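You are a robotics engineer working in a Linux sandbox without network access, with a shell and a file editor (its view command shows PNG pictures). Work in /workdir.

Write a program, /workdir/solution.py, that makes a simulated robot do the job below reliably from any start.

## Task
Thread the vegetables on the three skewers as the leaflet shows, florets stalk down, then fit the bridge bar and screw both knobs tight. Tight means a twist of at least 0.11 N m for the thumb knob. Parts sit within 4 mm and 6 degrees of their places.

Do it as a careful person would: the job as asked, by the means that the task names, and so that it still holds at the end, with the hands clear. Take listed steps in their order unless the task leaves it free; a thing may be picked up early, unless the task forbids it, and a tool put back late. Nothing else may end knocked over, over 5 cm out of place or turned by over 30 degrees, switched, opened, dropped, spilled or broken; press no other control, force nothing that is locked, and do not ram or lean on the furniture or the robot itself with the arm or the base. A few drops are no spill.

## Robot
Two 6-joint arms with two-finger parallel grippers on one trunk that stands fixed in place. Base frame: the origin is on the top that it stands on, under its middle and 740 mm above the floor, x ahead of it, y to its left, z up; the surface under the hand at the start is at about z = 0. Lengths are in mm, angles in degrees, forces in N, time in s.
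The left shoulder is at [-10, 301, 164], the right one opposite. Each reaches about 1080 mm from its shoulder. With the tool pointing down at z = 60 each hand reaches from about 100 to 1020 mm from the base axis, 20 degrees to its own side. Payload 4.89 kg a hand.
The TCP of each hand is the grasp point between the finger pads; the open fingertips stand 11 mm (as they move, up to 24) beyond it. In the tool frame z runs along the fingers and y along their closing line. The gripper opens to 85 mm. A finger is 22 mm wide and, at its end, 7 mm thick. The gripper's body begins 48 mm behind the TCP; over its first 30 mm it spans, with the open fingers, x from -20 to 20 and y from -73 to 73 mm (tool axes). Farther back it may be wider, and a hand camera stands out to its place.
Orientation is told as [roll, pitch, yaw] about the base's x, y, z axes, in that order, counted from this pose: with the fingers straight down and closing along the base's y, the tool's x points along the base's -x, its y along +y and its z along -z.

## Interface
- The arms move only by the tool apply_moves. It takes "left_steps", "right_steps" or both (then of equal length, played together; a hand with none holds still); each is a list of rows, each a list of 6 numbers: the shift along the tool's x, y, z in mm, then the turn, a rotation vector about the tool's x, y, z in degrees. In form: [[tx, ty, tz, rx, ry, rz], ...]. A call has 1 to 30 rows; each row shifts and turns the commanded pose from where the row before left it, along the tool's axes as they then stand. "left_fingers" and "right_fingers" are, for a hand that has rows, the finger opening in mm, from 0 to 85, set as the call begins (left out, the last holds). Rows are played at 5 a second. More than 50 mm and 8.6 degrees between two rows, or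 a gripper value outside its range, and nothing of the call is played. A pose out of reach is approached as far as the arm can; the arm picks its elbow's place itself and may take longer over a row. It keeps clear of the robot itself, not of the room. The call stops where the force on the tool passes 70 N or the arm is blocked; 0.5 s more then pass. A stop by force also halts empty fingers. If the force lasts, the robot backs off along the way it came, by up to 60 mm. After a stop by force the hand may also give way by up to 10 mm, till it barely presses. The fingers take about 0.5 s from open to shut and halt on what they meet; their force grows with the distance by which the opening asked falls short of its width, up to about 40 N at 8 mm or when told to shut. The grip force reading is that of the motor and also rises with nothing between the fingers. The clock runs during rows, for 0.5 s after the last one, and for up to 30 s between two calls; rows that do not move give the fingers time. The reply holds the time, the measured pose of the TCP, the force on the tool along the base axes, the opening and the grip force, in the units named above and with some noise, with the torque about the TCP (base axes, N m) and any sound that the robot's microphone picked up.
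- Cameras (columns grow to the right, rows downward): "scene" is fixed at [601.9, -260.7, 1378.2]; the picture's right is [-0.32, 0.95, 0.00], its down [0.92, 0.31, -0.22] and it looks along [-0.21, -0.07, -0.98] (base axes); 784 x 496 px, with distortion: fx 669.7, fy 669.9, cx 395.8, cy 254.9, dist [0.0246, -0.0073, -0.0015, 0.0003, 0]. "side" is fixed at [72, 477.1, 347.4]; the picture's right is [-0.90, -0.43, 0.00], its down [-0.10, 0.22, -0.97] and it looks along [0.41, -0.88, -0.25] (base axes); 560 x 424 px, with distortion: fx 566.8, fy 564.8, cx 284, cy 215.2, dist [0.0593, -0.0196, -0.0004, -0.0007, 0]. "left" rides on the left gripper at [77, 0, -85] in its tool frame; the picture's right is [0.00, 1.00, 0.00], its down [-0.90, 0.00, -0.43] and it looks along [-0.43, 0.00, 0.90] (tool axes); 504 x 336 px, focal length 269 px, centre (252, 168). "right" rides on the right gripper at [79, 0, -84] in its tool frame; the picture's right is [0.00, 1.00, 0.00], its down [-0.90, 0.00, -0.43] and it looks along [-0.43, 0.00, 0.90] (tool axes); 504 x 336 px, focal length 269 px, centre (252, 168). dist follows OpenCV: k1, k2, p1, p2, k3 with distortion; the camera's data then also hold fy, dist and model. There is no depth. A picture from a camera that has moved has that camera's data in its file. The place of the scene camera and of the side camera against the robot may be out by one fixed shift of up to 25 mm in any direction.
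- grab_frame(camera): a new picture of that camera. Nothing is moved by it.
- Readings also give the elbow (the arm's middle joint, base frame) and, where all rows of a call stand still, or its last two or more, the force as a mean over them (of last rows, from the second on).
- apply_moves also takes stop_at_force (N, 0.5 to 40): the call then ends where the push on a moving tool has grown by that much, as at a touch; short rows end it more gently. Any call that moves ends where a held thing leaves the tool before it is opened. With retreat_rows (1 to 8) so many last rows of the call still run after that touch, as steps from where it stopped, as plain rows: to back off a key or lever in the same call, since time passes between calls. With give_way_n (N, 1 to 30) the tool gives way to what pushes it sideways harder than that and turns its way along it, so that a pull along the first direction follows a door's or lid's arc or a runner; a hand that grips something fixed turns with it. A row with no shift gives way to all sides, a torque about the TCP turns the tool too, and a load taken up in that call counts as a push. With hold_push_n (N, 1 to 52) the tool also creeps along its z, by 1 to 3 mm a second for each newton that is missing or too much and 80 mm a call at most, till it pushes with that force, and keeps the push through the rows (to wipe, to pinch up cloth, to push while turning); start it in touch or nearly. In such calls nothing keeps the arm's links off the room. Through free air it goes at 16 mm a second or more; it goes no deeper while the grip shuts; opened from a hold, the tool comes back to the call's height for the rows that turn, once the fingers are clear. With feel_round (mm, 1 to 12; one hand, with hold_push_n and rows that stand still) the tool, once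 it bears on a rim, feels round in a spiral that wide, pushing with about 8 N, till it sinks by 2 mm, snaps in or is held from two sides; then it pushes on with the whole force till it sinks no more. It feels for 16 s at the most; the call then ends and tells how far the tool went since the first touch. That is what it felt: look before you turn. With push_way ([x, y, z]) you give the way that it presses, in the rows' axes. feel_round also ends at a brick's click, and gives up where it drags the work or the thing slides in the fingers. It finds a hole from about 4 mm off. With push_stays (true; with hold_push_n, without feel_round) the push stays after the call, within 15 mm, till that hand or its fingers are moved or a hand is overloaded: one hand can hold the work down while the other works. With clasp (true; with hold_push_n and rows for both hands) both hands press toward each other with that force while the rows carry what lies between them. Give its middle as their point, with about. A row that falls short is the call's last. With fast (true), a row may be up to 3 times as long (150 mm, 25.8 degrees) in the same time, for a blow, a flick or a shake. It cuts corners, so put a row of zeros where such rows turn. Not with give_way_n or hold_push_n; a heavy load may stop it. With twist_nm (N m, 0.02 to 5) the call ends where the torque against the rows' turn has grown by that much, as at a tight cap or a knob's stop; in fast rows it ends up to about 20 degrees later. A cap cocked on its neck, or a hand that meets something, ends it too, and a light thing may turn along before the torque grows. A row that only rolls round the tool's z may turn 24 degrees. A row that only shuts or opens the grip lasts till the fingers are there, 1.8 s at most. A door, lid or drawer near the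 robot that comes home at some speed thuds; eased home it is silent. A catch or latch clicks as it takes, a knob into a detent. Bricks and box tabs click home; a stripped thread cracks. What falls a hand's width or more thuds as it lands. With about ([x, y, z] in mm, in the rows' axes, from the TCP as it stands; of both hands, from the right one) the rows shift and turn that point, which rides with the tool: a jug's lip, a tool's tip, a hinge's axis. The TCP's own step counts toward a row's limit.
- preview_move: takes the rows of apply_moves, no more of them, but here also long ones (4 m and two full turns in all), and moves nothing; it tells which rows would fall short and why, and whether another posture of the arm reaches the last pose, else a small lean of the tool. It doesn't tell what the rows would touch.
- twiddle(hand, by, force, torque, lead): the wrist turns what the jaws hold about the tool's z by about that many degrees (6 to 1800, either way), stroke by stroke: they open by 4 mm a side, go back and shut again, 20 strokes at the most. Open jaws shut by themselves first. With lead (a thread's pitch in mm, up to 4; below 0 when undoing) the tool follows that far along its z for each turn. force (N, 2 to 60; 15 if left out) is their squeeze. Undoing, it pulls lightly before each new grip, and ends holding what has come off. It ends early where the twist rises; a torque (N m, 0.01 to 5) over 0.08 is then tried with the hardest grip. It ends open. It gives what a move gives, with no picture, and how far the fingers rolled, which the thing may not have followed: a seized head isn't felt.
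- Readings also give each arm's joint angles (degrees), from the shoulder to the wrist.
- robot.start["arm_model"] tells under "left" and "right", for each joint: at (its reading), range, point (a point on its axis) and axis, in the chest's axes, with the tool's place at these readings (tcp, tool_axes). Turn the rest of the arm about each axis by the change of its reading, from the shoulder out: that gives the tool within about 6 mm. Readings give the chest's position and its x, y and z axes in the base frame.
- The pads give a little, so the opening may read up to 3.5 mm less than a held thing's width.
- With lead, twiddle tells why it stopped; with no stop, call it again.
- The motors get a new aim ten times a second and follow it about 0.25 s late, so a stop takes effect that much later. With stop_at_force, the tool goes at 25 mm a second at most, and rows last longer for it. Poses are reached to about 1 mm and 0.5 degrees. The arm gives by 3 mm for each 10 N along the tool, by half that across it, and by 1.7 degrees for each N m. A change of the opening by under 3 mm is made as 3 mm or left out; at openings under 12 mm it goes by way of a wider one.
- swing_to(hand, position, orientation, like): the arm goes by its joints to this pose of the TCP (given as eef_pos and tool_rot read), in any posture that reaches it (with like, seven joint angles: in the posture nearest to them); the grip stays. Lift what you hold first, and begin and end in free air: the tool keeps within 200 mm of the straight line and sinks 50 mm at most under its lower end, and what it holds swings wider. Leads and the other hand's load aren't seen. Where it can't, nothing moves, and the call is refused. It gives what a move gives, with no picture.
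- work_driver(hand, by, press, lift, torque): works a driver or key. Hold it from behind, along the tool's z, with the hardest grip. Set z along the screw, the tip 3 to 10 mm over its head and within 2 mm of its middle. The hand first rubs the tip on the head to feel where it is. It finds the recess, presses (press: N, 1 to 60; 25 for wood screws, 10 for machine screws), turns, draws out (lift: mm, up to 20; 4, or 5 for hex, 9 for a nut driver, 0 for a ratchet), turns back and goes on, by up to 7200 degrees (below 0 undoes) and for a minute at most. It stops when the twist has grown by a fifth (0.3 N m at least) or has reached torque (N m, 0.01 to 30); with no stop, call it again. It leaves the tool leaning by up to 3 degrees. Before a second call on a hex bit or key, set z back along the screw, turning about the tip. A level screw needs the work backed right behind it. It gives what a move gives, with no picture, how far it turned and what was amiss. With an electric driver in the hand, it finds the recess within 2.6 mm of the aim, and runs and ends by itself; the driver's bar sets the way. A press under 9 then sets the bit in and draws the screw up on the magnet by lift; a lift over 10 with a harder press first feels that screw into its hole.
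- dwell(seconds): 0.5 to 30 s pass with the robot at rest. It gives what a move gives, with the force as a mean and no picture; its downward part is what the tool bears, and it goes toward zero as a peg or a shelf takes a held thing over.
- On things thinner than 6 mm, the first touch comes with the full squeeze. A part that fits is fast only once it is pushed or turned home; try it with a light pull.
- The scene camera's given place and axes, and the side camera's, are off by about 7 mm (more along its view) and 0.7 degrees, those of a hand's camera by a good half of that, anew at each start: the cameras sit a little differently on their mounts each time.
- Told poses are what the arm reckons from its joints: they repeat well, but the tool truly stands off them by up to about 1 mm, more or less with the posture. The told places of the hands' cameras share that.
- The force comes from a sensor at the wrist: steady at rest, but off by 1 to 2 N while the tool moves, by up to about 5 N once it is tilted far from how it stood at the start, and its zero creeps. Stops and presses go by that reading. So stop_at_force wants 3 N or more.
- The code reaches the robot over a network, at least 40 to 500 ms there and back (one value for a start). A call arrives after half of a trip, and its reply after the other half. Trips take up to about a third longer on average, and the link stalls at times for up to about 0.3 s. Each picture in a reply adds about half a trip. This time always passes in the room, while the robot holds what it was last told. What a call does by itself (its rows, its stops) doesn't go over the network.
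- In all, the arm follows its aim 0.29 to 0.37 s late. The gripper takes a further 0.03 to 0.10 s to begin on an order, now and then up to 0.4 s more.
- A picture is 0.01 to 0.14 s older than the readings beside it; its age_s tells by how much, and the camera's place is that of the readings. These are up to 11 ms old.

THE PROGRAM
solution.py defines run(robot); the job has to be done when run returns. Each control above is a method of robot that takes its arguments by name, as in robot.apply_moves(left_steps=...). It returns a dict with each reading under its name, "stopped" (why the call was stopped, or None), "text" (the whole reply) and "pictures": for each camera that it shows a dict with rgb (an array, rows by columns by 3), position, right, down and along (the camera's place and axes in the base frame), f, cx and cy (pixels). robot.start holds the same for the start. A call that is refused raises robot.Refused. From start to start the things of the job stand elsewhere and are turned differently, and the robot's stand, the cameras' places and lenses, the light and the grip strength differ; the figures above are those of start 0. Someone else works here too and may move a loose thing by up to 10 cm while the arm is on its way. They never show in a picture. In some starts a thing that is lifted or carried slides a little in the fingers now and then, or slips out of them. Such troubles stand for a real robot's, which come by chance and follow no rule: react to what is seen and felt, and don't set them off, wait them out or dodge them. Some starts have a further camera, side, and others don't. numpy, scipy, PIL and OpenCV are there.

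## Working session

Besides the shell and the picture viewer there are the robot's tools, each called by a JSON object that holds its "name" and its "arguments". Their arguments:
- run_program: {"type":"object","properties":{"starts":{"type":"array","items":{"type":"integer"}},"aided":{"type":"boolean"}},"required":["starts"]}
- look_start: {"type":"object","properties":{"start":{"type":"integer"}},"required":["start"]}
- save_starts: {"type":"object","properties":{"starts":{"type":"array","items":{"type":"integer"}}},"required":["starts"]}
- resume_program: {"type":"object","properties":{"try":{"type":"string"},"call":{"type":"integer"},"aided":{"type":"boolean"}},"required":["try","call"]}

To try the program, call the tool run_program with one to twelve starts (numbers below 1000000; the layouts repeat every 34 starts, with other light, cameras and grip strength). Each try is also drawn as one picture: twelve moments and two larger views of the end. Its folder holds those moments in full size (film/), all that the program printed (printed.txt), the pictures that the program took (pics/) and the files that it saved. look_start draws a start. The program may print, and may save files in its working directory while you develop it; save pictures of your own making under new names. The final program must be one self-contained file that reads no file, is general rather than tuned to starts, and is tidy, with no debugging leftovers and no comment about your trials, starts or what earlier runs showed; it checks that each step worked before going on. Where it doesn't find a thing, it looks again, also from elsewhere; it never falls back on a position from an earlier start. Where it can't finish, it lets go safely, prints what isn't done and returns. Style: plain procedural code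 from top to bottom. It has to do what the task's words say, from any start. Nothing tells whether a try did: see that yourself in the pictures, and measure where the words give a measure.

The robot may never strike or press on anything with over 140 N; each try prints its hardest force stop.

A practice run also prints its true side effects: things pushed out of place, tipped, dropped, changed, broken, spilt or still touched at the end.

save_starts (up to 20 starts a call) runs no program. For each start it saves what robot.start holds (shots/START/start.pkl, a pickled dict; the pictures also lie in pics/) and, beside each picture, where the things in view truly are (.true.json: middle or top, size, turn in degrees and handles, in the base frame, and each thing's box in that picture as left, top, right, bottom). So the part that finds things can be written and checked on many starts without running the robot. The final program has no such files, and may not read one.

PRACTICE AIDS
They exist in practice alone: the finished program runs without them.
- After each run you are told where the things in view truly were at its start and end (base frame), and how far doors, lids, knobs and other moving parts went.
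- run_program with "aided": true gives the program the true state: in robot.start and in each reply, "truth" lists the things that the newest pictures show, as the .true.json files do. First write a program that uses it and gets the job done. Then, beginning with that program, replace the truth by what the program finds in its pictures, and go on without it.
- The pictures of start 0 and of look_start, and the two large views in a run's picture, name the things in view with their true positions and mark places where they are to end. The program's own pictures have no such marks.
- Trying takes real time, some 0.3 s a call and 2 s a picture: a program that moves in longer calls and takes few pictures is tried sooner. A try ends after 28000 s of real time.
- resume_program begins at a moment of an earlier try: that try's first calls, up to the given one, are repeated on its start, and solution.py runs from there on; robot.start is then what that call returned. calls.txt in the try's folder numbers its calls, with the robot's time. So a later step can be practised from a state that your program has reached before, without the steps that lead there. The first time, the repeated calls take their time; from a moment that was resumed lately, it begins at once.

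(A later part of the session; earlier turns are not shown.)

```bash
cd /workdir; cat src/j_job.py src/a_head.py; cat w/z_dev.py
```

```text
# ---------------------------------------------------------------- the job

def next_part(cell, kind, search):
    """The likeliest loose part of this kind that has not been tried too often; those seen for sure come first."""
    parts = [part for part in cell["parts"] if part["kind"] == kind and len(part["hands failed"]) <= search + 4 * part["sure"]]
    return min(parts, default=None,
               key=lambda part: doubt(cell, part["pose"], part["score"] + part["sure"]) + 200 * len(part["hands failed"]))


def fetch(cell, part, index):
    """Gets the part into the hand that suits it best. Returns whether it did."""
    for _ in range(2):
        hand = choose_hand(cell, part, index)
        views = examine(cell, hand, part) if use_hand(cell, hand) else None
        part["sure"] = views is not None
        if views is None or tilt(part["pose"]) < 5 and part["kind"] != "pepper" or choose_hand(cell, part, index) == hand:
            break
    if views and take(cell, hand, part, index, views):
        return True
    part["hands failed"].append(hand)
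    look_round(cell, part["kind"], part["pose"][:3, 3])
    return False


def shows_threaded(cell, kind, index, felt):
    """Looks whether a part sits on the skewer: one view must show it where it was felt to go on, else two."""
    hand, view = cell["hand"], look(cell, cell["hand"])
    first = seen_on_skewer(cell, kind, index, view)
    if first and felt:
        return True
    top = skewer_foot(cell["stand"], index) + stack_top(cell, index) * UP
    other = look_at(cell, hand, top, 240, [view], slant=18)
    if other is None or not measure_stand(cell, [view, other]):
        return felt
    return (any if felt else all)(seen_on_skewer(cell, kind, index, each) for each in (view, other))


def fit_part(cell, kind, index):
    """Gets one part of this kind onto the skewer. Returns whether it is there."""
    for search, attempt in itertools.product(range(4), range(9)):
        if search and not attempt:
            survey(cell, search)
        part = next_part(cell, kind, search // 2)
        if part is not None and fetch(cell, part, index):
            hand = cell["hand"]
            threaded = holds(cell) and thread(cell, index)
            if holds(cell):
                put_down(cell)
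            if holds(cell):
                return False
            place, cell["hold"] = pose_of(cell, hand)[:3, 3], None
            over_skewer = np.linalg.norm(place[:2] - skewer_foot(cell["stand"], index)[:2]) < 45
            if (threaded or over_skewer) and shows_threaded(cell, kind, index, threaded):
                return True
            look_round(cell, kind, place)
    return False


def do_job(cell):
    """Goes through the leaflet's steps, and stops at the first that fails."""
    if not any(survey(cell, again) for again in range(3)):
        return
    for layer in LAYERS:
        for index, kind in enumerate(layer):
            if not fit_part(cell, kind, index):
                return
            cell["stacks"][index].append(kind)
    cell["bar_on"] = fit_part(cell, "bar", 1)
    if cell["bar_on"]:
        tighten_knobs(cell, [index for index in (0, 2) if fit_part(cell, "knob", index)])


def stand_back(cell):
    """Sets down what a hand may still hold, and takes the hand away."""
    hand = cell["hand"]
    if holds(cell):
        tool = pose_of(cell, hand)
        move_straight(cell, hand, shifted(tool, -tool[2, 3] * UP), 5, stop_at_force=4)
        let_go(cell, hand)
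    if hand:
        park(cell, hand)


def run(robot):
    cell = begin(robot)
    do_job(cell)
    stand_back(cell)
    undone = [f"{kind} in layer {number + 1} of the {SKEWERS[index]} skewer" for number, layer in enumerate(LAYERS)
              for index, kind in enumerate(layer) if len(cell["stacks"][index]) <= number]
    undone += ["bridge bar"] * (not cell["bar_on"]) + [f"{SKEWERS[index]} knob" for index in (0, 2) if index not in cell["tight"]]
    print("Not done: " + ", ".join(undone) if undone else "Done: all threaded, the bar is on and both knobs are tight.")
"""Thread the vegetables on the three skewers, fit the bridge bar and screw both knobs tight.

Lengths are in mm, angles in degrees. A pose is a 4 x 4 matrix in the base frame. A part's own
frame lies in its middle, with z along its hole.
"""
import itertools

import cv2
import numpy as np
from scipy import ndimage, optimize
from scipy.sparse import csgraph
from scipy.spatial.transform import Rotation

UP = np.array([0.0, 0.0, 1.0])
TOOL_DOWN = np.diag([-1.0, 1.0, -1.0])

# The leaflet's steps 2 to 5, each from the reader's left to the right.
LAYERS = [("corn", "courgette", "pepper"),
          ("pepper", "floret", "courgette"),
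          ("courgette", "corn", "floret"),
          ("floret", "pepper", "corn")]

SKEWERS = ("left", "middle", "right")

HEIGHT = {"corn": 22.0, "courgette": 20.0, "pepper": 12.0, "floret": 32.0, "knob": 17.0, "bar": 10.0}
WIDTH = {"corn": 43.0, "courgette": 40.0, "pepper": 36.0, "floret": 41.0, "knob": 27.0, "bar": 22.0}
BAR_LENGTH = 164.0
SKEWER_PITCH = 66.0
SKEWER_TOP = 124.0
COLLAR_TOP = 16.0
BOARD_TOP = 8.0
TRAY_FLOOR = 4.0


# ---------------------------------------------------------------- poses

def unit(v):
    return v / np.maximum(np.linalg.norm(v, axis=-1, keepdims=True), 1e-9)


def make_pose(place, axes=np.eye(3)):
    place, axes = np.asarray(place, float), np.asarray(axes, float)
    pose = np.zeros(np.broadcast_shapes(place.shape[:-1], axes.shape[:-2]) + (4, 4))
    pose[..., :3, :3], pose[..., :3, 3], pose[..., 3, 3] = axes, place, 1.0
    return pose


def turn(vector):
    return Rotation.from_rotvec(vector, degrees=True).as_matrix()


def turn_between(axes, other):
    return Rotation.from_matrix(axes.T @ other).as_rotvec(degrees=True)


def shifted(pose, by):
    return make_pose(pose[..., :3, 3] + by, pose[..., :3, :3])


def carry(pose, points):
    return points @ np.swapaxes(pose[..., :3, :3], -1, -2) + pose[..., None, :3, 3]


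def tool_axes(roll, pitch, yaw):
    return Rotation.from_euler("xyz", [roll, pitch, yaw], degrees=True).as_matrix() @ TOOL_DOWN


def distance(pose, other):
    """How far apart two poses are, seen from above."""
    return np.linalg.norm(pose[:2, 3] - other[:2, 3])


def alike(pose, other):
    """Whether two poses are turned nearly the same way."""
    return np.trace(pose[:3, :3].T @ other[:3, :3]) > 2.95


def heading(pose):
    return np.degrees(np.arctan2(pose[1, 0], pose[0, 0]))


def tilt(pose):
    return np.degrees(np.arccos(np.clip(pose[..., 2, 2], -1, 1)))




# ======== DEV LOGGING (not part of the final program)
import pickle,time,functools
np.set_printoptions(precision=1,suppress=True,linewidth=200)
T0=time.time();LOG=dict(views=[],truth=None,notes=[]);STACK=[];CELL=[None];TRUTH=[None]
KIND={'corn':'corn','pepp':'pepper','cour':'courgette','core':'floret','thum':'knob','brid':'bar','roas':'stand'}
def _near(kind,p):
    c=[t for t in TRUTH[0] or [] if KIND.get(t['name'][:4])==kind]
    if not c: return ''
    t=min(c,key=lambda t:np.linalg.norm(np.array(t['centre'])-p));e=np.array(p)-t['centre']
    return ' err %s true tilt %s yaw %s'%(e,t['tilt'],t['yaw'])
_LF=open('log.txt','w')
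def _say(*a): print('%4d %4d'%(CELL[0]['reading']['t'],time.time()-T0),' '*len(STACK),*a,flush=True,file=_LF)
def look(cell,hand):
    r=cell['robot'].grab_frame(camera=hand);TRUTH[0]=r.get('truth')
    v=make_view(cell,hand,r['pictures'][hand])
    LOG['views'].append(dict({a:b for a,b in v.items() if a in('hand','raw','told','f','middle','tool','opening','arms')},tag='/'.join(STACK),all=r.get('truth'),t=cell['reading']['t'],
        stacks=[list(s) for s in cell['stacks']],stand=cell['stand'],hold=dict(cell['hold']) if cell['hold'] else None,job=LOG.get('job')))
    v['n']=len(LOG['views'])-1
    return v
def _wrap(name,after=None,before=None):
    f=globals()[name]
    def g(*a,**k):
        if before: before(*a,**k)
        STACK.append(name)
        try: r=f(*a,**k)
        finally: STACK.pop()
        if after:
            s=after(r,*a,**k)
            if s: _say(name,s)
        return r
    globals()[name]=g
def _p(P): return '%s tilt %.1f yaw %.1f'%(P[:3,3],tilt(P),heading(P))
def _g(G): return '%s askew %.1f'%(G[:3,3],np.degrees(np.arctan2(-G[0,2],-G[2,2])))
def _rd(cell,h): r=cell['reading'];return 'w %s %sN F %s'%(r[h+'_gripper_width'],r[h+'_grip_force'],r[h+'_wrist_force'])
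_wrap('survey',lambda r,cell,*a:'%s wall %s leaflets %s parts %s'%(r,cell['side_wall'],np.array(cell['leaflets']).round().tolist(),{k:sum(p['kind']==k for p in cell['parts']) for k in HEIGHT}))
_wrap('learn_camera',lambda r,cell,h:'%s %s %s %s'%(h,r,cell['camera_error'][h][:3,3],turn_between(np.eye(3),cell['camera_error'][h][:3,:3]).round(2).tolist()))
_wrap('fit_stand',lambda r,*a:LOG.setdefault('sc',[]).append(round(r[1],2)))
_wrap('measure_stand',lambda r,cell,v:str(LOG.pop('sc'))+('%s'%_p(cell['stand'])+_near('stand',cell['stand'][:3,3]+62*UP) if r else 'FAILED')+' v%s'%v[-1].get('n'))
_wrap('measure_part',lambda r,kind,rough,v:'%s %s score %.2f v%s'%(kind,_p(r[0]),r[1],[x.get('n') for x in v])+_near(kind,r[0][:3,3]))
_wrap('fit_part',lambda r,cell,kind,i:'' if r else 'FAILED',lambda cell,kind,i:(LOG.update(job=(kind,i)),_say('=== %s on %d'%(kind,i))))
_wrap('take',lambda r,cell,h,part,i,v:'%s %s %s'%(h,'ok '+_g(cell['hold']['grip']) if r else 'FAILED %s'%_p(part['pose']),_rd(cell,h)))
_wrap('examine',lambda r,cell,h,part:'' if r else 'NOT THERE %s'%part['pose'][:3,3])
_wrap('drag',lambda r,cell,h,part:'%s to %s'%(h,part['pose'][:3,3]))
_wrap('slide_seen',lambda r,cell,v:'%.1f of %d v%s'%(r,sum(len(e[0]) for e in cell['hold']['edges']),v['n'])+_near(cell['hold']['kind'],(v['tool']@cell['hold']['grip'])[:3,3]))
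_wrap('enter',lambda r,cell,i,spin,lo,pr:'%s spin %s aim %s %s'%(r,spin,LOG.pop('exp',''),' '.join(LOG.pop('pecks',[]))))
_wrap('seen_on_skewer',lambda r,cell,kind,i,v:'%s v%s'%(r,v.get('n'))+_near(kind,on_skewer(cell,i,seat_height(cell,kind,i))[:3,3]))
_wrap('put_down',lambda r,cell:'%s'%pose_of(cell,cell['hand'])[:3,3])
_wrap('look_round',lambda r,cell,kind,p:'%s'%[(q['pose'][:2,3].round().tolist(),round(float(q['score']),2),len(q['hands failed'])) for q in sorted(cell['parts'],key=lambda q:doubt(cell,q['pose'],q['score'])) if q['kind']==kind][:3])
_wrap('sight_skewer',lambda r,*a:'' if r else 'FAILED');_wrap('try_knob',lambda r,*a:'%s'%r);_wrap('shows_threaded');_wrap('peck');_wrap('expected_offset',lambda r,*a:LOG.update(exp=r));_wrap('slide_down')
def _yaws(cell,h):
    if not TRUTH[0]: return ''
    T=cell['robot'].grab_frame(camera=h).get('truth') or []
    return [(t['centre'][:2] if t['name'][0]=='r' else '',t['yaw']) for t in T if t['name'][:4] in('thum','roas')]
_wrap('twists',lambda r,cell,h,st,n:'%s %s %s'%(st,' '.join('%.2f'%x for x in r),_yaws(cell,h) if st>0 else ''))
_agrees=robot_agrees
def robot_agrees(cell,hand,poses):
    r=_agrees(cell,hand,poses)
    if not r: _say('refused',STACK[-1:],hand,poses[-1][:3,3])
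    return r
_play=play
def play(cell,hand,rows,fingers=None,**o):
    if STACK and STACK[-1]=='peck': d0=((pose_of(cell,hand)@cell['hold']['grip'])[:3,3]-skewer_foot(cell['stand'],LOG['job'][1]))@cell['stand'][:3,:3]
    r=_play(cell,hand,rows,fingers,**o)
    if STACK and STACK[-1]=='peck' and o.get('stop_at_force')==3.2:
        P=pose_of(cell,hand)@cell['hold']['grip'];i=LOG['job'][1];d=(P[:3,3]-skewer_foot(cell['stand'],i))
        LOG.setdefault('pecks',[]).append('(%.1f,%.1f)%.1f'%(d[0],d[1],SKEWER_TOP+HEIGHT[cell['hold']['kind']]/2-d[2]))
    elif STACK and STACK[-1]=='slide_down':
        if r: _say('down to',(pose_of(cell,hand)@cell['hold']['grip'])[:3,3],_rd(cell,hand),(r or '')[:60])
    elif r or STACK[-1:]==['drag']: _say('STOP',STACK[-1:],pose_of(cell,hand)[:3,3],_rd(cell,hand),(r or '')[:140])
    x=[(a,b) for a,b in cell['reading'].items() if not a.startswith(('left','right','chest','stopped')) and a not in('text','truth','pictures','t','head pan, tilt')]
    if x: _say('EXTRA',STACK[-1:],x)
    return r
_begin=begin
def begin(robot):
    cell=CELL[0]=_begin(robot);LOG['truth']=robot.start.get('truth')
    for v in cell['survey']: LOG['views'].append(dict({a:b for a,b in v.items() if a in('hand','raw','told','f','middle','tool','opening','arms')},tag='start'))
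    def f(_f=robot.twiddle,**k):
        r=_f(**k);h=k['hand'];_say('twiddle',r.get('fingers rolled'),r[h+'_eef_pos'],r[h+'_torque'],r['stopped'],r.get('heard',''));return r
    robot.twiddle=f
    return cell
_run=run
def run(robot):
    t0=time.time()
    try: _run(robot)
    finally:
        c=CELL[0];LOG['cell']={k:c[k] for k in c if k not in('robot','survey','chart')};LOG['cell']['reading']={k:v for k,v in c['reading'].items() if k not in('pictures',)}
        pickle.dump(LOG,open('views.pkl','wb'));print('real %d s cpu %d s'%(time.time()-t0,time.process_time()))
        
```

```bash
cd /workdir; cat src/f_find.py src/h_grasp.py
```

```text
# ---------------------------------------------------------------- finding things on the table

MAP_STEP = 3.0
MAP_X, MAP_Y = np.arange(-40.0, 790.0, MAP_STEP), np.arange(-1080.0, 520.0, MAP_STEP)
MAP = np.stack(np.broadcast_arrays(MAP_X[:, None], MAP_Y, 0.0), -1)
LEAFLET_LIMIT = 495.0
WORK_AREA = 400.0


def map_cells(points):
    cells = np.round((points[..., :2] - MAP[0, 0, :2]) / MAP_STEP).astype(int)
    return tuple(np.moveaxis(np.clip(cells, 0, np.array(MAP.shape[:2]) - 1), -1, 0))


def seen_as(views, points, material):
    """For each point, whether some view shows this material right behind it."""
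    return np.max([sample(view["maps"][material] * view["free"], project(view, points)) for view in views], axis=0) > 0.6


def measure_room(cell):
    """Takes the walls to stand where the wood ends, and leaflets where the far strip of the table is hidden."""
    wood = ndimage.binary_opening(seen_as(cell["survey"], MAP, "wood"), np.ones((3, 3)))
    rows, columns = MAP_Y[wood[MAP_X > 60].sum(0) > 12], MAP_X[wood.sum(1) > 12]
    cell["side_wall"] = min(cell["arm_extent"], rows.min(initial=0.0) - 6)
    cell["far_wall"] = max(LEAFLET_LIMIT + 200, columns.max(initial=0.0) + 6)
    hidden = ndimage.label((wood[(MAP_X > 630) & (MAP_X < 680)].sum(0) < 3) & (MAP_Y > cell["side_wall"]))[0]
    fronts = np.max(wood * np.where(MAP_X < 630, MAP_X, 0)[:, None], axis=0)
    cell["leaflets"] = [(max(LEAFLET_LIMIT, np.percentile(fronts[run][8:-8], 85) - 2), MAP_Y[run][0] - 3, MAP_Y[run][-1] + 3)
                        for run, in ndimage.find_objects(hidden) if len(MAP_Y[run]) > 30]


def clear_of_furniture(cell, view):
    """The pixels that neither the robot, a leaflet nor a threaded part hides."""
    mask = view["free"].copy()
    for front, low, high in cell["leaflets"]:
        blot_out(mask, view, [(front + back, y, z) for y in np.linspace(low, high, 12)
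                              for back, z in ((0, 0), (45, 90), (90, 180), (135, 265), (230, 0))])
    for shoulder in cell["shoulder"].values():
        blot_out(mask, view, rings((79, 0), (79, 22)) + shoulder * [1, 1, 0])
    for index, stack in enumerate(cell["stacks"]):
        if stack:
            blot_out(mask, view, rings((23, COLLAR_TOP), (23, stack_top(cell, index))) + skewer_foot(cell["stand"], index))
    if cell["bar_on"]:
        blot_out(mask, view, carry(cell["stand"], rings((3, 100), (3, 132), half=(82, 12))))
    return mask


def top_view(cell, views, z=15.0):
    """The views laid out as one map from above: each material's share, and how well each spot was seen."""
    points, total, maps = MAP + z * UP, np.zeros(MAP.shape[:2]), {}
    for view in views:
        sight = view["eye"][:3, 3] - points
        steep, pixels = unit(sight)[..., 2], project(view, points)
        weight = sample(clear_of_furniture(cell, view), pixels) * ramp(steep, 0.55, 1.0) ** 2 * (sight @ view["eye"][:3, 2] < -30)
        total += weight
        for name in ("wood", "white", "glare", "tray", "metal", "corn", "courgette", "pepper", "floret", "knob"):
            maps[name] = maps.get(name, 0) + weight * sample(view["maps"][name], pixels)
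    on_table = (MAP[..., 1] > cell["side_wall"] + 8) & (MAP[..., 0] < cell["far_wall"] - 8) & (total > 0.01)
    return dict({name: (share * on_table / (total + 1e-6)).astype(np.float32) for name, share in maps.items()}, seen=total)


def mean_round(image, outer, inner=0.0):
    steps = np.arange(-20, 21) * MAP_STEP
    off = np.hypot(steps[:, None], steps)
    ring = (off <= outer) & (off >= inner)
    return cv2.filter2D(image, -1, ring / ring.sum())


def round_spot(image, radius, surround=1.0):
    """For each cell, how well a disc of this radius stands out from its surround."""
    return mean_round(image, radius - 2) - surround * mean_round(image, radius + 14, radius + 8)


def peaks(score, least, apart):
    """The map's cells with the highest scores, best first."""
    cells = np.argwhere((score == ndimage.maximum_filter(score, 5)) & (score > least))
    kept = []
    for spot in sorted(map(tuple, cells), key=lambda spot: -score[spot])[:200]:
        if all(np.linalg.norm(MAP[spot] - MAP[other]) > apart for other in kept):
            kept.append(spot)
    return kept


def best_box(image, inner, outer):
    """For each cell, how well a box of these half sizes stands out from its surround, and its best heading."""
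    steps = np.arange(-42, 43) * MAP_STEP
    headings, scores = np.arange(-180, 0, 5), []
    for angle in np.radians(headings):
        x = abs(steps[:, None] * np.cos(angle) + steps * np.sin(angle))
        y = abs(steps * np.cos(angle) - steps[:, None] * np.sin(angle))
        box = (x < inner[0]) & (y < inner[1])
        surround = (x < outer[0]) & (y < outer[1]) & ((x > inner[0] + 6) | (y > inner[1] + 6))
        scores.append(cv2.filter2D(image, -1, box / box.sum() - surround / surround.sum()))
    return np.max(scores, axis=0), headings[np.argmax(scores, axis=0)]


def candidates(chart, kind):
    """Rough poses of what looks like this kind in the map, with their scores, best first."""
    if kind == "stand":
        score, angle = best_box(chart["tray"], (100, 46), (116, 62))
    elif kind == "bar":
        score, angle = best_box(chart["metal"], (79, 8), (92, 22))
    else:
        radius, angle = WIDTH[kind] / 2, np.zeros(MAP.shape[:2])
        if kind in ("courgette", "floret"):
            score = round_spot(chart[kind] - chart["glare"], radius) + np.maximum(round_spot(chart["glare"], radius, 3.0), 0)
        else:
            score = round_spot(chart[kind], radius)
        if kind == "corn":
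            score *= 1.4
        elif kind != "pepper":
            score -= 2 * mean_round(chart["corn"], 22)
    z, least = HEIGHT.get(kind, 0.0) / 2, {"bar": 0.45, "knob": 0.36}.get(kind, 0.25)
    return [(make_pose(MAP[spot] + z * UP, turn(angle[spot] * UP)), score[spot]) for spot in peaks(score, least, 30)]


def doubt(cell, pose, score):
    """How unlikely a find is to be a part of this job: by its looks, and by how far it lies from the stand."""
    return distance(pose, cell["stand"]) + 4 * max(abs(pose[1, 3] - cell["stand"][1, 3]) - WORK_AREA, 0) - 1000 * score


def still_there(part, found, in_sight):
    """Whether a noted part is neither gone nor outdone by a much plainer find at its place."""
    scores = [score for pose, score in found if distance(part["pose"], pose) < 25]
    if not scores:
        return not in_sight[map_cells(part["pose"][:3, 3])]
    return part["sure"] or max(scores) < part["score"] + 0.15


def note_parts(cell, chart, kinds):
    """Brings the list of loose parts up to date with what the map shows."""
    in_sight = ndimage.minimum_filter(chart["seen"], 17) > 0.15
    for kind in kinds:
        found = [(pose, score) for pose, score in candidates(chart, kind)
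                 if min(cell["far_wall"] - pose[0, 3], pose[1, 3] - cell["side_wall"]) > 16]
        found = sorted(found, key=lambda find: doubt(cell, *find))[:6]
        cell["parts"] = [part for part in cell["parts"] if part["kind"] != kind or still_there(part, found, in_sight)]
        for pose, score in found:
            if all(part["kind"] != kind or distance(part["pose"], pose) >= 25 for part in cell["parts"]):
                cell["parts"].append({"kind": kind, "pose": pose, "score": score, "sure": False, "hands failed": []})


def fit_stand(rough, views):
    pose, scores = fit_shape("stand", rough, views, [20, 20, 0.01, 0.01, 0.01, 10], (20, 12, 6, 3, 3))
    return pose, scores["all"]


def measure_stand(cell, views):
    """Finds the stand by its tray's outline, where it was or else anywhere in the views. Returns whether it did."""
    views = [dict(view, free=clear_of_furniture(cell, view)) for view in views]
    fits = [fit_stand(cell["stand"], views)]
    if fits[0][1] < 0.88:
        fits += [fit_stand(rough, views) for rough, _ in candidates(top_view(cell, views), "stand")[:1]]
    pose, score = max(fits, key=lambda fit: fit[1])
    if score > 0.7:
        cell["stand"] = make_pose(pose[:3, 3] * [1, 1, 0], turn((heading(pose) % 180 - 180) * UP))
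    return score > 0.7


def lying_ways(kind):
    """The turns in which a part of this kind may lie, the usual ones first."""
    spins = (0, 30, 60) if kind == "pepper" else (0,)
    yield [turn(spin * UP) for spin in spins]
    leans = {"floret": (25, 56, 90, 125), "bar": (25, 50)}.get(kind, (25, 55, 90))
    yield ([turn(way * UP) @ turn([lean, 0, 0]) @ turn(spin * UP)
            for lean in leans for way in range(0, 360, 180 if kind == "bar" else 45) for spin in spins[:2]]
           + [turn([180, 0, 0])] * (kind == "floret"))


def measure_part(kind, rough, views):
    """A loose part's pose from close views, with its score."""
    best, best_score, slack, reaches = rough, 0.0, [15, 15, 8, 15, 15, 25], (14, 10, 6, 4, 3)
    for ways in lying_ways(kind):
        for way in ways:
            pose, scores = fit_shape(kind, make_pose(rough[:3, 3], rough[:3, :3] @ way), views, slack, reaches)
            score = (2 * scores["all"] + scores.get("hole", scores["all"])) / 3
            if score > best_score:
                best, best_score = pose, score
        if best_score > 0.68:
            break
    if kind == "bar" and best_score < 0.68:
        pose, scores = fit_shape("bar on edge", shifted(rough, 6 * UP), views, slack, (20,) + reaches)
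        if scores["all"] > best_score:
            return pose @ make_pose([0, 0, 0], turn([90, 0, 0])), scores["all"]
    return settle(kind, best, views), best_score


def settle(kind, pose, views):
    """Refines a loose part's pose; one that lies nearly flat on the table or a board is taken to do so exactly."""
    if kind not in ("floret", "knob") and pose[2, 2] < 0:
        pose = pose @ make_pose([0, 0, 0], turn([180, 0, 0]))
    pose, scores = fit_shape(kind, pose, views, [5, 5, 5, 8, 8, 8], (4, 3, 3))
    foot = pose[2, 3] - HEIGHT[kind] / 2
    level = min((0.0, BOARD_TOP), key=lambda z: abs(z - foot))
    if tilt(pose) < (20 if kind == "bar" else 14) and abs(level - foot) < 4:
        flat = make_pose(pose[:3, 3] + (level - foot) * UP, turn(heading(pose) * UP))
        flat, flat_scores = fit_shape(kind, flat, views, [5, 5, 0.05, 0.05, 0.05, 8], (4, 3, 3))
        rise = np.hypot(pose[2, 0] * (BAR_LENGTH if kind == "bar" else WIDTH[kind]), pose[2, 1] * WIDTH[kind])
        if flat_scores["all"] > scores["all"] - (0.2 if rise < 5.5 else 0.05):
            return flat
    return pose


# ---------------------------------------------------------------- taking a part

SQUEEZE = {"corn": 3.0, "courgette": 4.2, "pepper": 4.3, "floret": 4.0, "knob": 8.5, "bar": 8.0}
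FIRM_GRIP = 9.5
GRIP_DEPTH = {"corn": 8.5, "courgette": 7.5, "pepper": 3.5, "floret": 10.0, "knob": 5.5, "bar": 2.5}
MOST_LEAN = 55.0
LIFT = 70.0
HOVER = 25.0


def plain_grip(kind, askew=0.0):
    """A part's pose in the tool frame when it is taken as usual."""
    return make_pose([0, 0, fingertip(WIDTH[kind]) - GRIP_DEPTH[kind]], turn([0, -askew, 0]) @ TOOL_DOWN)


def width_along(kind, pose, line):
    return np.ptp(corners_of(kind, pose) @ line)


def closing_lines(kind, pose):
    """The directions, square to the part's hole and nearly level, along which the fingers can close on it, with their costs."""
    angles = np.array([90, 270]) if kind == "bar" else np.arange(0, 360, 15)
    costs = 1.5 * (angles % 90 != 0) + 1.5 * (angles % 45 != 0) if kind == "pepper" else 0.0 * angles
    if kind not in ("pepper", "bar"):
        angles = angles + np.degrees(np.arctan2(-pose[2, 0], pose[2, 1]))
    lines = turn(angles[:, None] * UP)[:, :, 0] @ pose[:3, :3].T
    return [(line, cost + 8 * abs(line[2])) for line, cost in zip(lines, costs) if abs(line[2]) < 0.45]


def finger_points(opening, width):
    return np.array([(x, side * (opening / 2 + out), fingertip(width) - back) for side in (-1, 1) for x in (-11.5, 0, 11.5)
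                     for out, back in ((0, 0), (8.5, 0), (14, 12), (22, 34))])


def open_to_view(views, points):
    """For each point, whether some view shows bare table, board or tray behind it, with the point above that."""
    z = points[..., 2]
    return ((seen_as(views, points, "wood") & (z > 1.5)) | (seen_as(views, points, "white") & (z > BOARD_TOP + 1.5))
            | (seen_as(views, points, "tray") & (z > TRAY_FLOOR + 1.5)) | (z > 46))


def grasp_choices(kind, pose):
    """Tool poses that would take the part, with their way of approach, the part's width, its lean in the hand, and their costs."""
    choices = []
    for line, line_cost in closing_lines(kind, pose):
        up, width = unit(UP - line[2] * line), width_along(kind, pose, line)
        along_hole = np.degrees(np.arctan2(np.cross(up, pose[:3, 2]) @ line, up @ pose[:3, 2]))
        leans = [0, 10, -10, 20, -20, 30, -30, 42, -42, MOST_LEAN, -MOST_LEAN] + [along_hole] * int(2 < abs(along_hole) < 60)
        for lean in leans:
            z = -turn(lean * line) @ up
            axes = np.c_[np.cross(line, z), line, z]
            askew = (lean - along_hole + 180) % 360 - 180
            slides = (0, 22, -22) if kind == "bar" else (0,)
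            by_corners = kind == "pepper" and width > WIDTH[kind] + 1
            for slide, short in itertools.product(slides, (0, 1.5, 3, 5, 7.5, 10)):
                aside = -np.sign(axes[2, 0]) * min(abs(lean) / 8, 5.5)
                place = pose[:3, 3] + (slide * pose[:3, 0] if kind == "bar" else 2.0 * (kind == "floret") * pose[:3, 2])
                depth = GRIP_DEPTH[kind] - short
                if depth > (1.5 if by_corners else -2.5 * min(abs(lean) / 20, 1)):
                    tool = make_pose(place - axes @ [aside, 0, fingertip(width) - depth], axes)
                    cost = line_cost + 0.04 * abs(lean) + 0.08 * abs(askew) + 0.5 * short + 0.1 * abs(slide)
                    choices.append((tool, up, round(width), askew, cost))
    return [np.array(column) for column in zip(*choices)]


def over_clutter(cell, poses, balls, below):
    """For each tool pose, whether one of these balls comes lower than that over something other than bare table or board."""
    points = carry(poses, balls[:, :3])
    bare = ndimage.minimum_filter(cell["chart"]["wood"] + cell["chart"]["white"], 7) > 0.6
    for part in cell["parts"]:
        bare &= np.linalg.norm(MAP[..., :2] - part["pose"][:2, 3], axis=-1) > 30
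    return np.any((points[..., 2] - balls[:, 3] < below) & ~bare[map_cells(points)], axis=-1)


def distinct(plans, count):
    """The first plans whose tool poses differ plainly from each other."""
    kept = []
    for plan in plans:
        if len(kept) < count and not any(alike(plan[1], other[1]) for other in kept):
            kept.append(plan)
    return kept


def plan_grasps(cell, hand, kind, pose, index, views=()):
    """The best ways to take the part, as (cost, tool pose, way of approach, opening)."""
    choices = grasp_choices(kind, pose)
    if not choices:
        return []
    tools, ups, widths, askews, costs = choices
    steps = np.round(askews / 5) * 5
    for step in set(steps):
        costs[steps == step] += 0 if plan_threading(cell, hand, kind, plain_grip(kind, step), index) else 8
    plans = []
    for width, extra in itertools.product(set(widths), (15.0, 9.0)):
        opening, points = width + extra, carry(tools, finger_points(width + extra, width))
        total = costs + (15 - extra) / 4 + 4 * over_clutter(cell, tools, hand_balls(opening)[12:], 30)
        if views:
            total += 2.5 * np.sum(~open_to_view(views, points), axis=1)
        good = np.flatnonzero((widths == width) & (points[..., 2].min(1) > 1.5) & (total < 60))
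        for height in (0.0, LIFT, LIFT / 2):
            if len(good):
                room = feasible(cell, hand, shifted(tools[good], height * ups[good]), opening, floor=-15.0)
                total[good] += 0.1 * np.maximum(8 - room, 0) + 0.5 * np.maximum(-room, 0)
                good = good[room > -5]
        plans += [(total[k], tools[k], ups[k], opening) for k in good]
    if not plans:
        return []
    way = np.linalg.norm((solve_joints(cell, hand, [plan[1] for plan in plans])[0] - joints_of(cell, hand)) * JOINT_SWEEP, axis=1)
    return distinct([plans[k] for k in np.argsort([plan[0] for plan in plans] + way / 400)], 16)


def drag_shifts(cell, part):
    """Shifts that would bring a part over bare ground to where the fingers get round it, with their costs.
    The bar goes crosswise, which also lays it flat."""
    kind, pose, place = part["kind"], part["pose"], part["pose"][:3, 3]
    ways = (90, 270) if kind == "bar" else range(0, 360, 30)
    shifts = np.array([turn((heading(pose) + way) * UP)[:, 0] * far for way in ways for far in (45, 80)])
    balls = load_balls(kind, pose)
    bare = cell["chart"]["white" if corners_of(kind, pose)[:, 2].min() > 5 and tilt(pose) < 5 else "wood"] > 0.6
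    bare |= np.linalg.norm(MAP[..., None, :2] - balls[:, :2], axis=-1).min(-1) < balls[0, 3] + 14
    outline = np.reshape(balls[:, None, :3] + rings((balls[0, 3], 0)), (-1, 3))
    blocked = np.mean(~bare[map_cells(outline + np.linspace(0, 1, 8)[:, None, None, None] * shifts[:, None])], axis=(0, 2))
    grips = np.array([tool_axes(0, lean, way) for way in range(0, 360, 30) for lean in (0, 20, -20, 40, -40)])
    tools = make_pose((place + shifts)[:, None] - 18 * grips[:, :, 2], grips)
    holds_there = sum(np.sum(feasible(as_if_parked(cell, OTHER[hand]), hand, tools, 55.0, floor=-15.0) > 0, axis=1) for hand in SIDE)
    costs = 40 * blocked + np.linalg.norm(shifts, axis=1) / 100 - np.log(holds_there + 0.1)
    return [(4 * (costs[k] - costs.min()), shifts[k]) for k in np.argsort(costs)[:2 if kind == "bar" else 4]]


def top_of(part):
    return corners_of(part["kind"], part["pose"])[:, 2].max()


def plan_drag(cell, hand, part):
    """Ways to draw a part away, as (cost, tool pose on its top, shift), best first. The fingertips rest on the
    middle of the top or, where they can't get that far, nearer its leading edge."""
    axes = np.array([tool_axes(roll, pitch, way) for way in range(0, 360, 15) for roll in range(-50, 51, 25)
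                     for pitch in (0, 20, -20, 40, -40, 55, -55, 65, -65)])
    tips = np.array([(x, y, fingertip(0.0)) for x in (-11, 0, 11) for y in (-7, 0, 7)]) @ axes.transpose(0, 2, 1)
    low = tips[..., 2:] < tips[..., 2:].min(1, keepdims=True) + 1
    top, plans = np.r_[part["pose"][:2, 3], top_of(part)], []
    for (shift_cost, shift), lead in itertools.product(drag_shifts(cell, part), np.array([0, 0.14, 0.28]) * WIDTH[part["kind"]]):
        tools, room = make_pose(top + lead * unit(shift) - np.sum(tips * low, 1) / low.sum(1), axes), np.inf
        for by in (-4 * UP, HOVER * UP, shift / 2, shift, shift + HOVER * UP):
            room = np.minimum(room, feasible(cell, hand, shifted(tools, by), 0.0))
            tools, room = tools[room > -4], room[room > -4]
        costs = shift_cost + lead ** 2 / 8 + 8 * (1 + tools[:, 2, 2]) + np.maximum(12 - room, 0) + 2 * np.maximum(2 - room, 0)
        plans += [(cost, tool, shift) for cost, tool in zip(costs, tools)]
    return distinct(sorted(plans, key=lambda plan: plan[0]), 12)


def choose_hand(cell, part, index):
    costs = {}
    for hand in SIDE:
        alone = as_if_parked(cell, OTHER[hand])
        plans = plan_grasps(alone, hand, part["kind"], part["pose"], index)
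        costs[hand] = plans[0][0] if plans else 40 + min((plan[0] for plan in plan_drag(alone, hand, part)), default=100)
        costs[hand] += 3 * (hand != cell["hand"]) + 5 * part["hands failed"].count(hand)
    return min(costs, key=costs.get)


def examine(cell, hand, part):
    """Looks at the part closely from two sides and measures its pose. Returns the views, or None if it isn't there."""
    kind, views = part["kind"], []
    for _ in range(2):
        view = look_at(cell, hand, part["pose"][:3, 3], 220 if kind == "bar" else 185, views)
        views += [view] if view else []
    if not views:
        return None
    near = [pose for pose, _ in candidates(top_view(cell, views), kind) if distance(pose, part["pose"]) < 25]
    pose, score = measure_part(kind, near[0], views) if near else (None, 0)
    if score < (0.65 if kind in ("knob", "bar") else 0.55):
        return None
    part["pose"] = pose
    return views


def drag(cell, hand, part):
    """Draws a part out of a corner with the shut fingertips resting lightly on it."""
    for _, tool, shift in plan_drag(cell, hand, part):
        if travel(cell, hand, shifted(tool, HOVER * UP), 0.0, onward=np.array([tool, shifted(tool, shift)])):
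            if move_straight(cell, hand, shifted(tool, (4 - top_of(part)) * UP), 3, stop_at_force=3):
                touching = pose_of(cell, hand)
                rows = [STILL] * 6 + rows_along(touching, straight_line(touching, shifted(touching, shift), 4))
                play(cell, hand, rows, hold_push_n=5, push_way=list(-touching[2, :3]))
                part["pose"] = shifted(part["pose"], shift)
            lift(cell, hand, (tool[2, 3] + HOVER + 10 - pose_of(cell, hand)[2, 3]) * UP)
            return


def holds(cell):
    """Whether the part that was taken is still between the fingers."""
    hold = cell["hold"]
    return (hold is not None and cell["reading"][hold["hand"] + "_grip_force"] > 2.5
            and opening_of(cell, hold["hand"]) > hold["width"] - 8)


def close_on(cell, hand, kind, width):
    """Closes the fingers just enough to hold the part without bruising it. Returns whether they found it as wide as it looked."""
    opening = width - SQUEEZE[kind]
    while opening > min(width, WIDTH[kind]) - SQUEEZE[kind] - 7:
        play(cell, hand, [STILL] * 5, opening)
        force = cell["reading"][hand + "_grip_force"]
        if force > FIRM_GRIP:
            return abs(opening_of(cell, hand) - width) < 5
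        if force > 2.5:
            set_fingers(cell, hand, opening_of(cell, hand) + 3)
        opening -= 1.5 if force > 2.5 else 3.0
    return False


def held_edges(kind, grip, view):
    """Where the upper and lower edges of a part that was just taken show in the hand's camera."""
    edges = []
    for points, outward, material, role in contours(kind, view["tool"] @ grip, view):
        pixels = project(view, points)
        offset, plain = nearest_edges(view, pixels, outward, material, role, 4)
        keep = (plain > 0.5) & (abs(outward[:, 1]) > 0.6)
        if keep.any():
            edges.append(((pixels + offset[:, None] * outward)[keep], outward[keep], material, role))
    return edges


def slide_seen(cell, view):
    """By how many pixels the held part has slid or swung in the fingers since it was taken."""
    found = [nearest_edges(view, *edge, 12) for edge in cell["hold"]["edges"]]
    offset, plain = np.hstack(found + [np.zeros((2, 0))])
    return np.percentile(np.where(plain > 0.3, abs(offset), 12), 40) if len(offset) >= 8 else 0.0


def take(cell, hand, part, index, views):
    """Picks the part up. Returns whether the fingers closed on it."""
    kind, plans = part["kind"], plan_grasps(cell, hand, part["kind"], part["pose"], index, views)
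    if plans and part["hands failed"].count(hand) == (1 if plans[0][0] > 5 else 2):
        plans = []
    for _, tool, up, opening in plans:
        if travel(cell, hand, shifted(tool, LIFT * up), opening, onward=tool[None]):
            break
    else:
        drag(cell, hand, part)
        return False
    view = close_up(cell, hand)
    if fit_shape(kind, part["pose"], [view], [1, 1, 1, 1, 1, 1], (4, 3))[1]["all"] < 0.35:
        return False
    before, part["pose"] = part["pose"], settle(kind, part["pose"], views + [view])
    tool, width = shifted(tool, part["pose"][:3, 3] - before[:3, 3]), width_along(kind, part["pose"], tool[:3, 1])
    stopped = move_straight(cell, hand, shifted(tool, 6 * up), 6, stop_at_force=6) or move_straight(cell, hand, tool, 3, stop_at_force=6)
    if (not stopped or np.linalg.norm(pose_of(cell, hand)[:3, 3] - tool[:3, 3]) < 2.5) and close_on(cell, hand, kind, width):
        grip = np.linalg.inv(pose_of(cell, hand)) @ part["pose"]
        upright = turn(np.degrees(np.cross(grip[:3, 2], unit(grip[:3, 2] * [1, 0, 1]))))
        grip = make_pose(grip[:3, 3] * [1, 0, 1], upright @ grip[:3, :3])
        cell["hold"] = {"hand": hand, "kind": kind, "width": width, "grip": grip, "slid": False,
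                        "edges": held_edges(kind, grip, close_up(cell, hand))}
        cell["parts"] = [other for other in cell["parts"] if other is not part]
    else:
        set_fingers(cell, hand, opening)
    lift(cell, hand, LIFT * up)
    return cell["hold"] is not None


def put_down(cell):
    """Sets the held part down on bare table near the stand, as nearly upright as the hand can lean, and lets it go."""
    hand, kind, grip, width = [cell["hold"][name] for name in ("hand", "kind", "grip", "width")]
    askew = np.degrees(np.arctan2(-grip[0, 2], -grip[2, 2]))
    axes = turn(np.arange(0, 360, 20)[:, None] * UP) @ TOOL_DOWN @ turn([0, -np.clip(askew, -MOST_LEAN, MOST_LEAN), 0])
    bare = cell["chart"]["wood"] > 0.8
    for part in cell["parts"]:
        bare &= np.linalg.norm(MAP[..., :2] - part["pose"][:2, 3], axis=-1) > (85 if part["kind"] == "bar" else 25)
    bare &= (stand_distance(cell, MAP + 20 * UP) > 25) & (room_distance(cell, MAP) > 50) & (MAP[..., 0] > 180)
    room = np.minimum(ndimage.distance_transform_edt(bare) * MAP_STEP, 95 if kind == "bar" else 50)
    score = room - 0.08 * np.linalg.norm(MAP - cell["stand"][:3, 3], axis=-1) + 100 * (room > 30)
    load, opening = load_balls(kind, grip), width + 12
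    spots = peaks(score, 60, 40)[:25]
    uprights = make_pose(np.reshape([MAP[spot] for spot in spots], (-1, 1, 3)) + 15 * UP, turn(np.arange(0, 360, 30)[:, None] * UP) @ TOOL_DOWN)
    cramped = np.sum(feasible(cell, hand, uprights, opening, floor=-15.0) > 5, axis=1) < 5
    for spot in [spots[k] for k in np.argsort(cramped, kind="stable")]:
        tools = make_pose(MAP[spot] - axes @ grip[:3, 3], axes)
        lowest = np.minimum(corners_of(kind, tools @ grip)[..., 2].min(1), carry(tools, finger_points(opening, width))[..., 2].min(1) - 1)
        tools = shifted(tools, -lowest[:, None] * UP)
        left = np.minimum(feasible(cell, hand, tools, opening, floor=-15.0), feasible(cell, hand, shifted(tools, LIFT * UP), opening, load))
        left -= 50 * over_clutter(cell, tools, np.vstack([hand_balls(opening), load]), 30)
        order = np.argsort(np.linalg.norm((solve_joints(cell, hand, tools)[0] - joints_of(cell, hand)) * JOINT_SWEEP, axis=1))
        for tool in [tools[k] for k in order if left[k] > 3][:2]:
            if holds(cell) and travel(cell, hand, shifted(tool, LIFT * UP), load=load, onward=tool[None]):
                move_straight(cell, hand, shifted(tool, -1.5 * UP), 5, stop_at_force=4)
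                set_fingers(cell, hand, opening)
                lift(cell, hand, LIFT * UP)
                return
```

```bash
cd /workdir; cat > w/t_tw.py <<'E'
import re,sys,numpy as np
for run in sys.argv[2:]:
    print('##',run);n=0
    for l in open('runs/%s/log.txt'%run):
        if ' twists ' in l:
            a=l.split(' twists ')[1];body=a.split('[')[0].split();st=float(body[0]);v=np.array(body[1:],float)
            y=re.findall(r"\('', ([-\d.]+)\)",a)
            if st==4:
                n+=1
                if n<=int(sys.argv[1]): print(l[:4],'n%2d mean %.2f med %.2f min %.2f max %.2f last6 %.2f'%(len(v),v.mean(),np.median(v),v.min(),v.max(),v[-6:].mean()),y)
            elif n<int(sys.argv[1]): print('     rock',st,'%.2f'%np.median(v[2:]),end='\n' if st>0 else '')
        elif n<int(sys.argv[1]) and ('twiddle' in l or 'try_knob' in l): print(l[:120].rstrip())
E
python w/t_tw.py 16 042_start47; python w/t_tw.py 8 042_start58 042_start59 042_start49
```

```text
## 042_start47
 949 1262   twiddle 720.0 [367.4, -474.2, 142.6] [0.1, -0.05, 0.0] None
1000 1538   twiddle 720.0 [366.7, -474.0, 139.8] [-0.02, -0.09, 0.02] None
1052 1806   twiddle 720.0 [365.7, -473.8, 137.6] [0.04, -0.02, 0.0] None
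1104 1850   twiddle 6.0 [365.3, -473.4, 137.7] [0.15, 0.04, 0.01] the twist at the wrist rose to the torque asked for
1170 2044   twiddle 720.0 [367.3, -605.7, 142.6] [0.11, -0.06, 0.0] None
1221 2176   twiddle 720.0 [367.1, -606.1, 139.8] [0.13, -0.08, 0.01] None
1272 2329   twiddle 669.0 [366.6, -606.1, 137.3] [0.09, -0.02, 0.0] the twist at the wrist rose to the torque asked for
1368 n22 mean 0.20 med 0.21 min 0.10 max 0.31 last6 0.20 ['-7.0', '56.0']
     rock -0.5 0.04     rock 0.75 0.11
1414 n22 mean 0.15 med 0.14 min 0.05 max 0.28 last6 0.10 ['-7.0', '17.0']
     rock -0.5 0.20     rock 0.75 0.16
1459 n22 mean 0.18 med 0.17 min 0.11 max 0.29 last6 0.15 ['-8.0', '6.0']
     rock -0.5 0.13     rock 0.75 0.07
1505 n22 mean 0.17 med 0.18 min 0.06 max 0.29 last6 0.19 ['-7.0', '7.0']
     rock -0.5 0.22     rock 0.75 0.08
1550 n22 mean 0.19 med 0.19 min 0.06 max 0.26 last6 0.20 ['-7.0', '3.0']
     rock -0.5 0.18     rock 0.75 0.12
1597 n22 mean 0.18 med 0.18 min 0.03 max 0.29 last6 0.21 ['-8.0', '-3.0']
     rock -0.5 0.08     rock 0.75 0.18
1644 n22 mean 0.18 med 0.20 min 0.07 max 0.29 last6 0.22 ['-8.0', '-5.0']
     rock -0.5 0.00     rock 0.75 0.16
1689 n22 mean 0.17 med 0.18 min 0.04 max 0.30 last6 0.23 ['-7.0', '-5.0']
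     rock -0.5 0.09     rock 0.75 0.20
1734 n22 mean 0.16 med 0.17 min 0.08 max 0.26 last6 0.20 ['-8.0', '-11.0']
1740 4055  try_knob None
1775 n22 mean 0.18 med 0.19 min 0.09 max 0.27 last6 0.16 ['-20.0', '-11.0']
     rock -0.5 0.20     rock 0.75 0.17
1821 n22 mean 0.19 med 0.20 min 0.06 max 0.29 last6 0.14 ['-21.0', '-11.0']
     rock -0.5 0.20     rock 0.75 0.23
1848 4474  try_knob 2
     rock -0.5 0.08     rock 0.75 0.23
1898 n22 mean 0.17 med 0.18 min 0.05 max 0.28 last6 0.16 ['-21.0', '-15.0']
     rock -0.5 0.03     rock 0.75 0.19
1943 n22 mean 0.18 med 0.18 min 0.04 max 0.28 last6 0.14 ['-22.0', '-14.0']
     rock -0.5 0.14     rock 0.75 0.17
1989 n22 mean 0.17 med 0.17 min -0.03 max 0.26 last6 0.15 ['-22.0', '-32.0']
     rock -0.5 0.20     rock 0.75 0.14
2034 n22 mean 0.18 med 0.17 min 0.03 max 0.30 last6 0.16 ['-22.0', '-32.0']
     rock -0.5 0.12     rock 0.75 0.16
2080 n22 mean 0.18 med 0.18 min 0.06 max 0.29 last6 0.14 ['-22.0', '-31.0']
## 042_start58
 846 1153   twiddle 720.0 [367.1, -73.9, 142.9] [-0.08, 0.09, 0.0] None
 897 1416   twiddle 720.0 [366.9, -73.8, 141.3] [-0.11, 0.08, 0.01] None
 950 1669   twiddle 676.0 [366.3, -73.0, 138.5] [-0.03, 0.02, 0.0] the twist at the wrist rose to the torque asked for
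1155 1946   twiddle 720.0 [365.7, -205.1, 142.8] [0.0, 0.02, 0.0] None
1198 2078   twiddle 720.0 [365.3, -204.9, 140.9] [0.01, 0.02, 0.0] None
1251 2209   twiddle 720.0 [364.6, -204.9, 139.4] [0.01, 0.08, 0.0] None
1304 2275   twiddle 7.0 [364.5, -204.9, 139.5] [-0.08, 0.03, 0.0] the twist at the wrist rose to the torque asked for
1365 n22 mean 0.14 med 0.14 min 0.04 max 0.33 last6 0.18 ['168.0', '132.0']
     rock -0.5 0.26     rock 0.75 0.53
1392 2506  try_knob 1
1418 n14 mean 0.38 med 0.41 min 0.23 max 0.51 last6 0.43 ['167.0', '110.0']
     rock -0.5 0.37     rock 0.75 0.44
1445 2682  try_knob 1
     rock -0.5 0.28     rock 0.75 0.47
1476 2774  try_knob 0
## 042_start59
1028 1308   twiddle 720.0 [319.5, -73.3, 142.7] [0.07, 0.08, 0.0] None
1081 1609   twiddle 720.0 [318.8, -73.4, 140.3] [-0.02, 0.11, 0.0] None
1136 1920   twiddle 720.0 [317.8, -73.6, 138.1] [0.05, 0.08, 0.01] None
1189 1966   twiddle 13.0 [317.7, -73.7, 138.2] [0.03, 0.05, 0.01] the twist at the wrist rose to the torque asked for
1318 2268   twiddle 720.0 [339.7, -203.8, 143.1] [0.04, 0.15, 0.0] None
1371 2408   twiddle 720.0 [339.2, -204.0, 140.6] [0.06, 0.04, 0.0] None
1424 2544   twiddle 720.0 [337.4, -204.3, 138.2] [0.13, 0.15, 0.0] None
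1478 2595   twiddle 77.0 [337.6, -204.2, 138.1] [0.07, 0.1, 0.0] the twist at the wrist rose to the torque asked for
1529 n14 mean 0.18 med 0.10 min 0.03 max 0.48 last6 0.30 ['-149.0', '-17.0']
     rock -0.5 0.07     rock 0.75 0.15
1569 n14 mean 0.35 med 0.34 min 0.15 max 0.52 last6 0.34 ['-149.0', '-56.0']
     rock -0.5 0.08     rock 0.75 0.26
1609 n14 mean 0.34 med 0.34 min 0.16 max 0.53 last6 0.37 ['-149.0', '-61.0']
     rock -0.5 0.05     rock 0.75 0.36
1651 n14 mean 0.37 med 0.39 min 0.15 max 0.53 last6 0.33 ['-149.0', '-63.0']
     rock -0.5 0.31     rock 0.75 0.35
1680 3346  try_knob 4
1709 n14 mean 0.39 med 0.39 min 0.23 max 0.52 last6 0.34 ['-166.0', '-63.0']
     rock -0.5 0.33     rock 0.75 0.24
1738 3537  try_knob 1
     rock -0.5 0.12     rock 0.75 0.32
1783 n14 mean 0.37 med 0.38 min 0.23 max 0.52 last6 0.32 ['-165.0', '-65.0']
     rock -0.5 0.32     rock 0.75 0.34
1813 3831  try_knob 1
     rock -0.5 0.24     rock 0.75 0.20
1848 3940  try_knob 0
## 042_start49
 797 1093   twiddle 720.0 [329.8, -53.5, 143.0] [-0.04, 0.07, 0.02] None
 849 1375   twiddle 720.0 [330.1, -52.4, 140.6] [-0.06, -0.02, -0.02] None
 900 1688   twiddle 720.0 [329.8, -52.5, 138.0] [-0.05, 0.02, -0.01] None
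 951 1733   twiddle 13.0 [329.7, -52.3, 138.2] [-0.09, -0.01, -0.01] the twist at the wrist rose to the torque asked for
 999 1888   twiddle 720.0 [329.0, -184.4, 142.5] [-0.04, 0.1, -0.03] None
1041 2018   twiddle 720.0 [328.7, -184.3, 140.9] [0.0, 0.1, -0.02] None
1092 2144   twiddle 720.0 [328.4, -184.5, 138.3] [-0.1, 0.1, -0.02] None
1143 2202   twiddle 8.0 [328.1, -184.4, 138.1] [-0.04, 0.03, -0.01] the twist at the wrist rose to the torque asked for
1199 n22 mean 0.19 med 0.22 min 0.07 max 0.29 last6 0.10 ['88.0', '37.0']
     rock -0.5 0.16     rock 0.75 0.24
1225 2401  try_knob 1
1257 n22 mean 0.21 med 0.21 min 0.11 max 0.30 last6 0.20 ['76.0', '37.0']
     rock -0.5 0.20     rock 0.75 0.24
1283 2597  try_knob 1
     rock -0.5 0.14     rock 0.75 0.27
1328 n22 mean 0.20 med 0.20 min 0.11 max 0.30 last6 0.24 ['76.0', '36.0']
     rock -0.5 0.17     rock 0.75 0.29
1354 2858  try_knob 1
     rock -0.5 0.21     rock 0.75 0.24
1383 2943  try_knob 0
```

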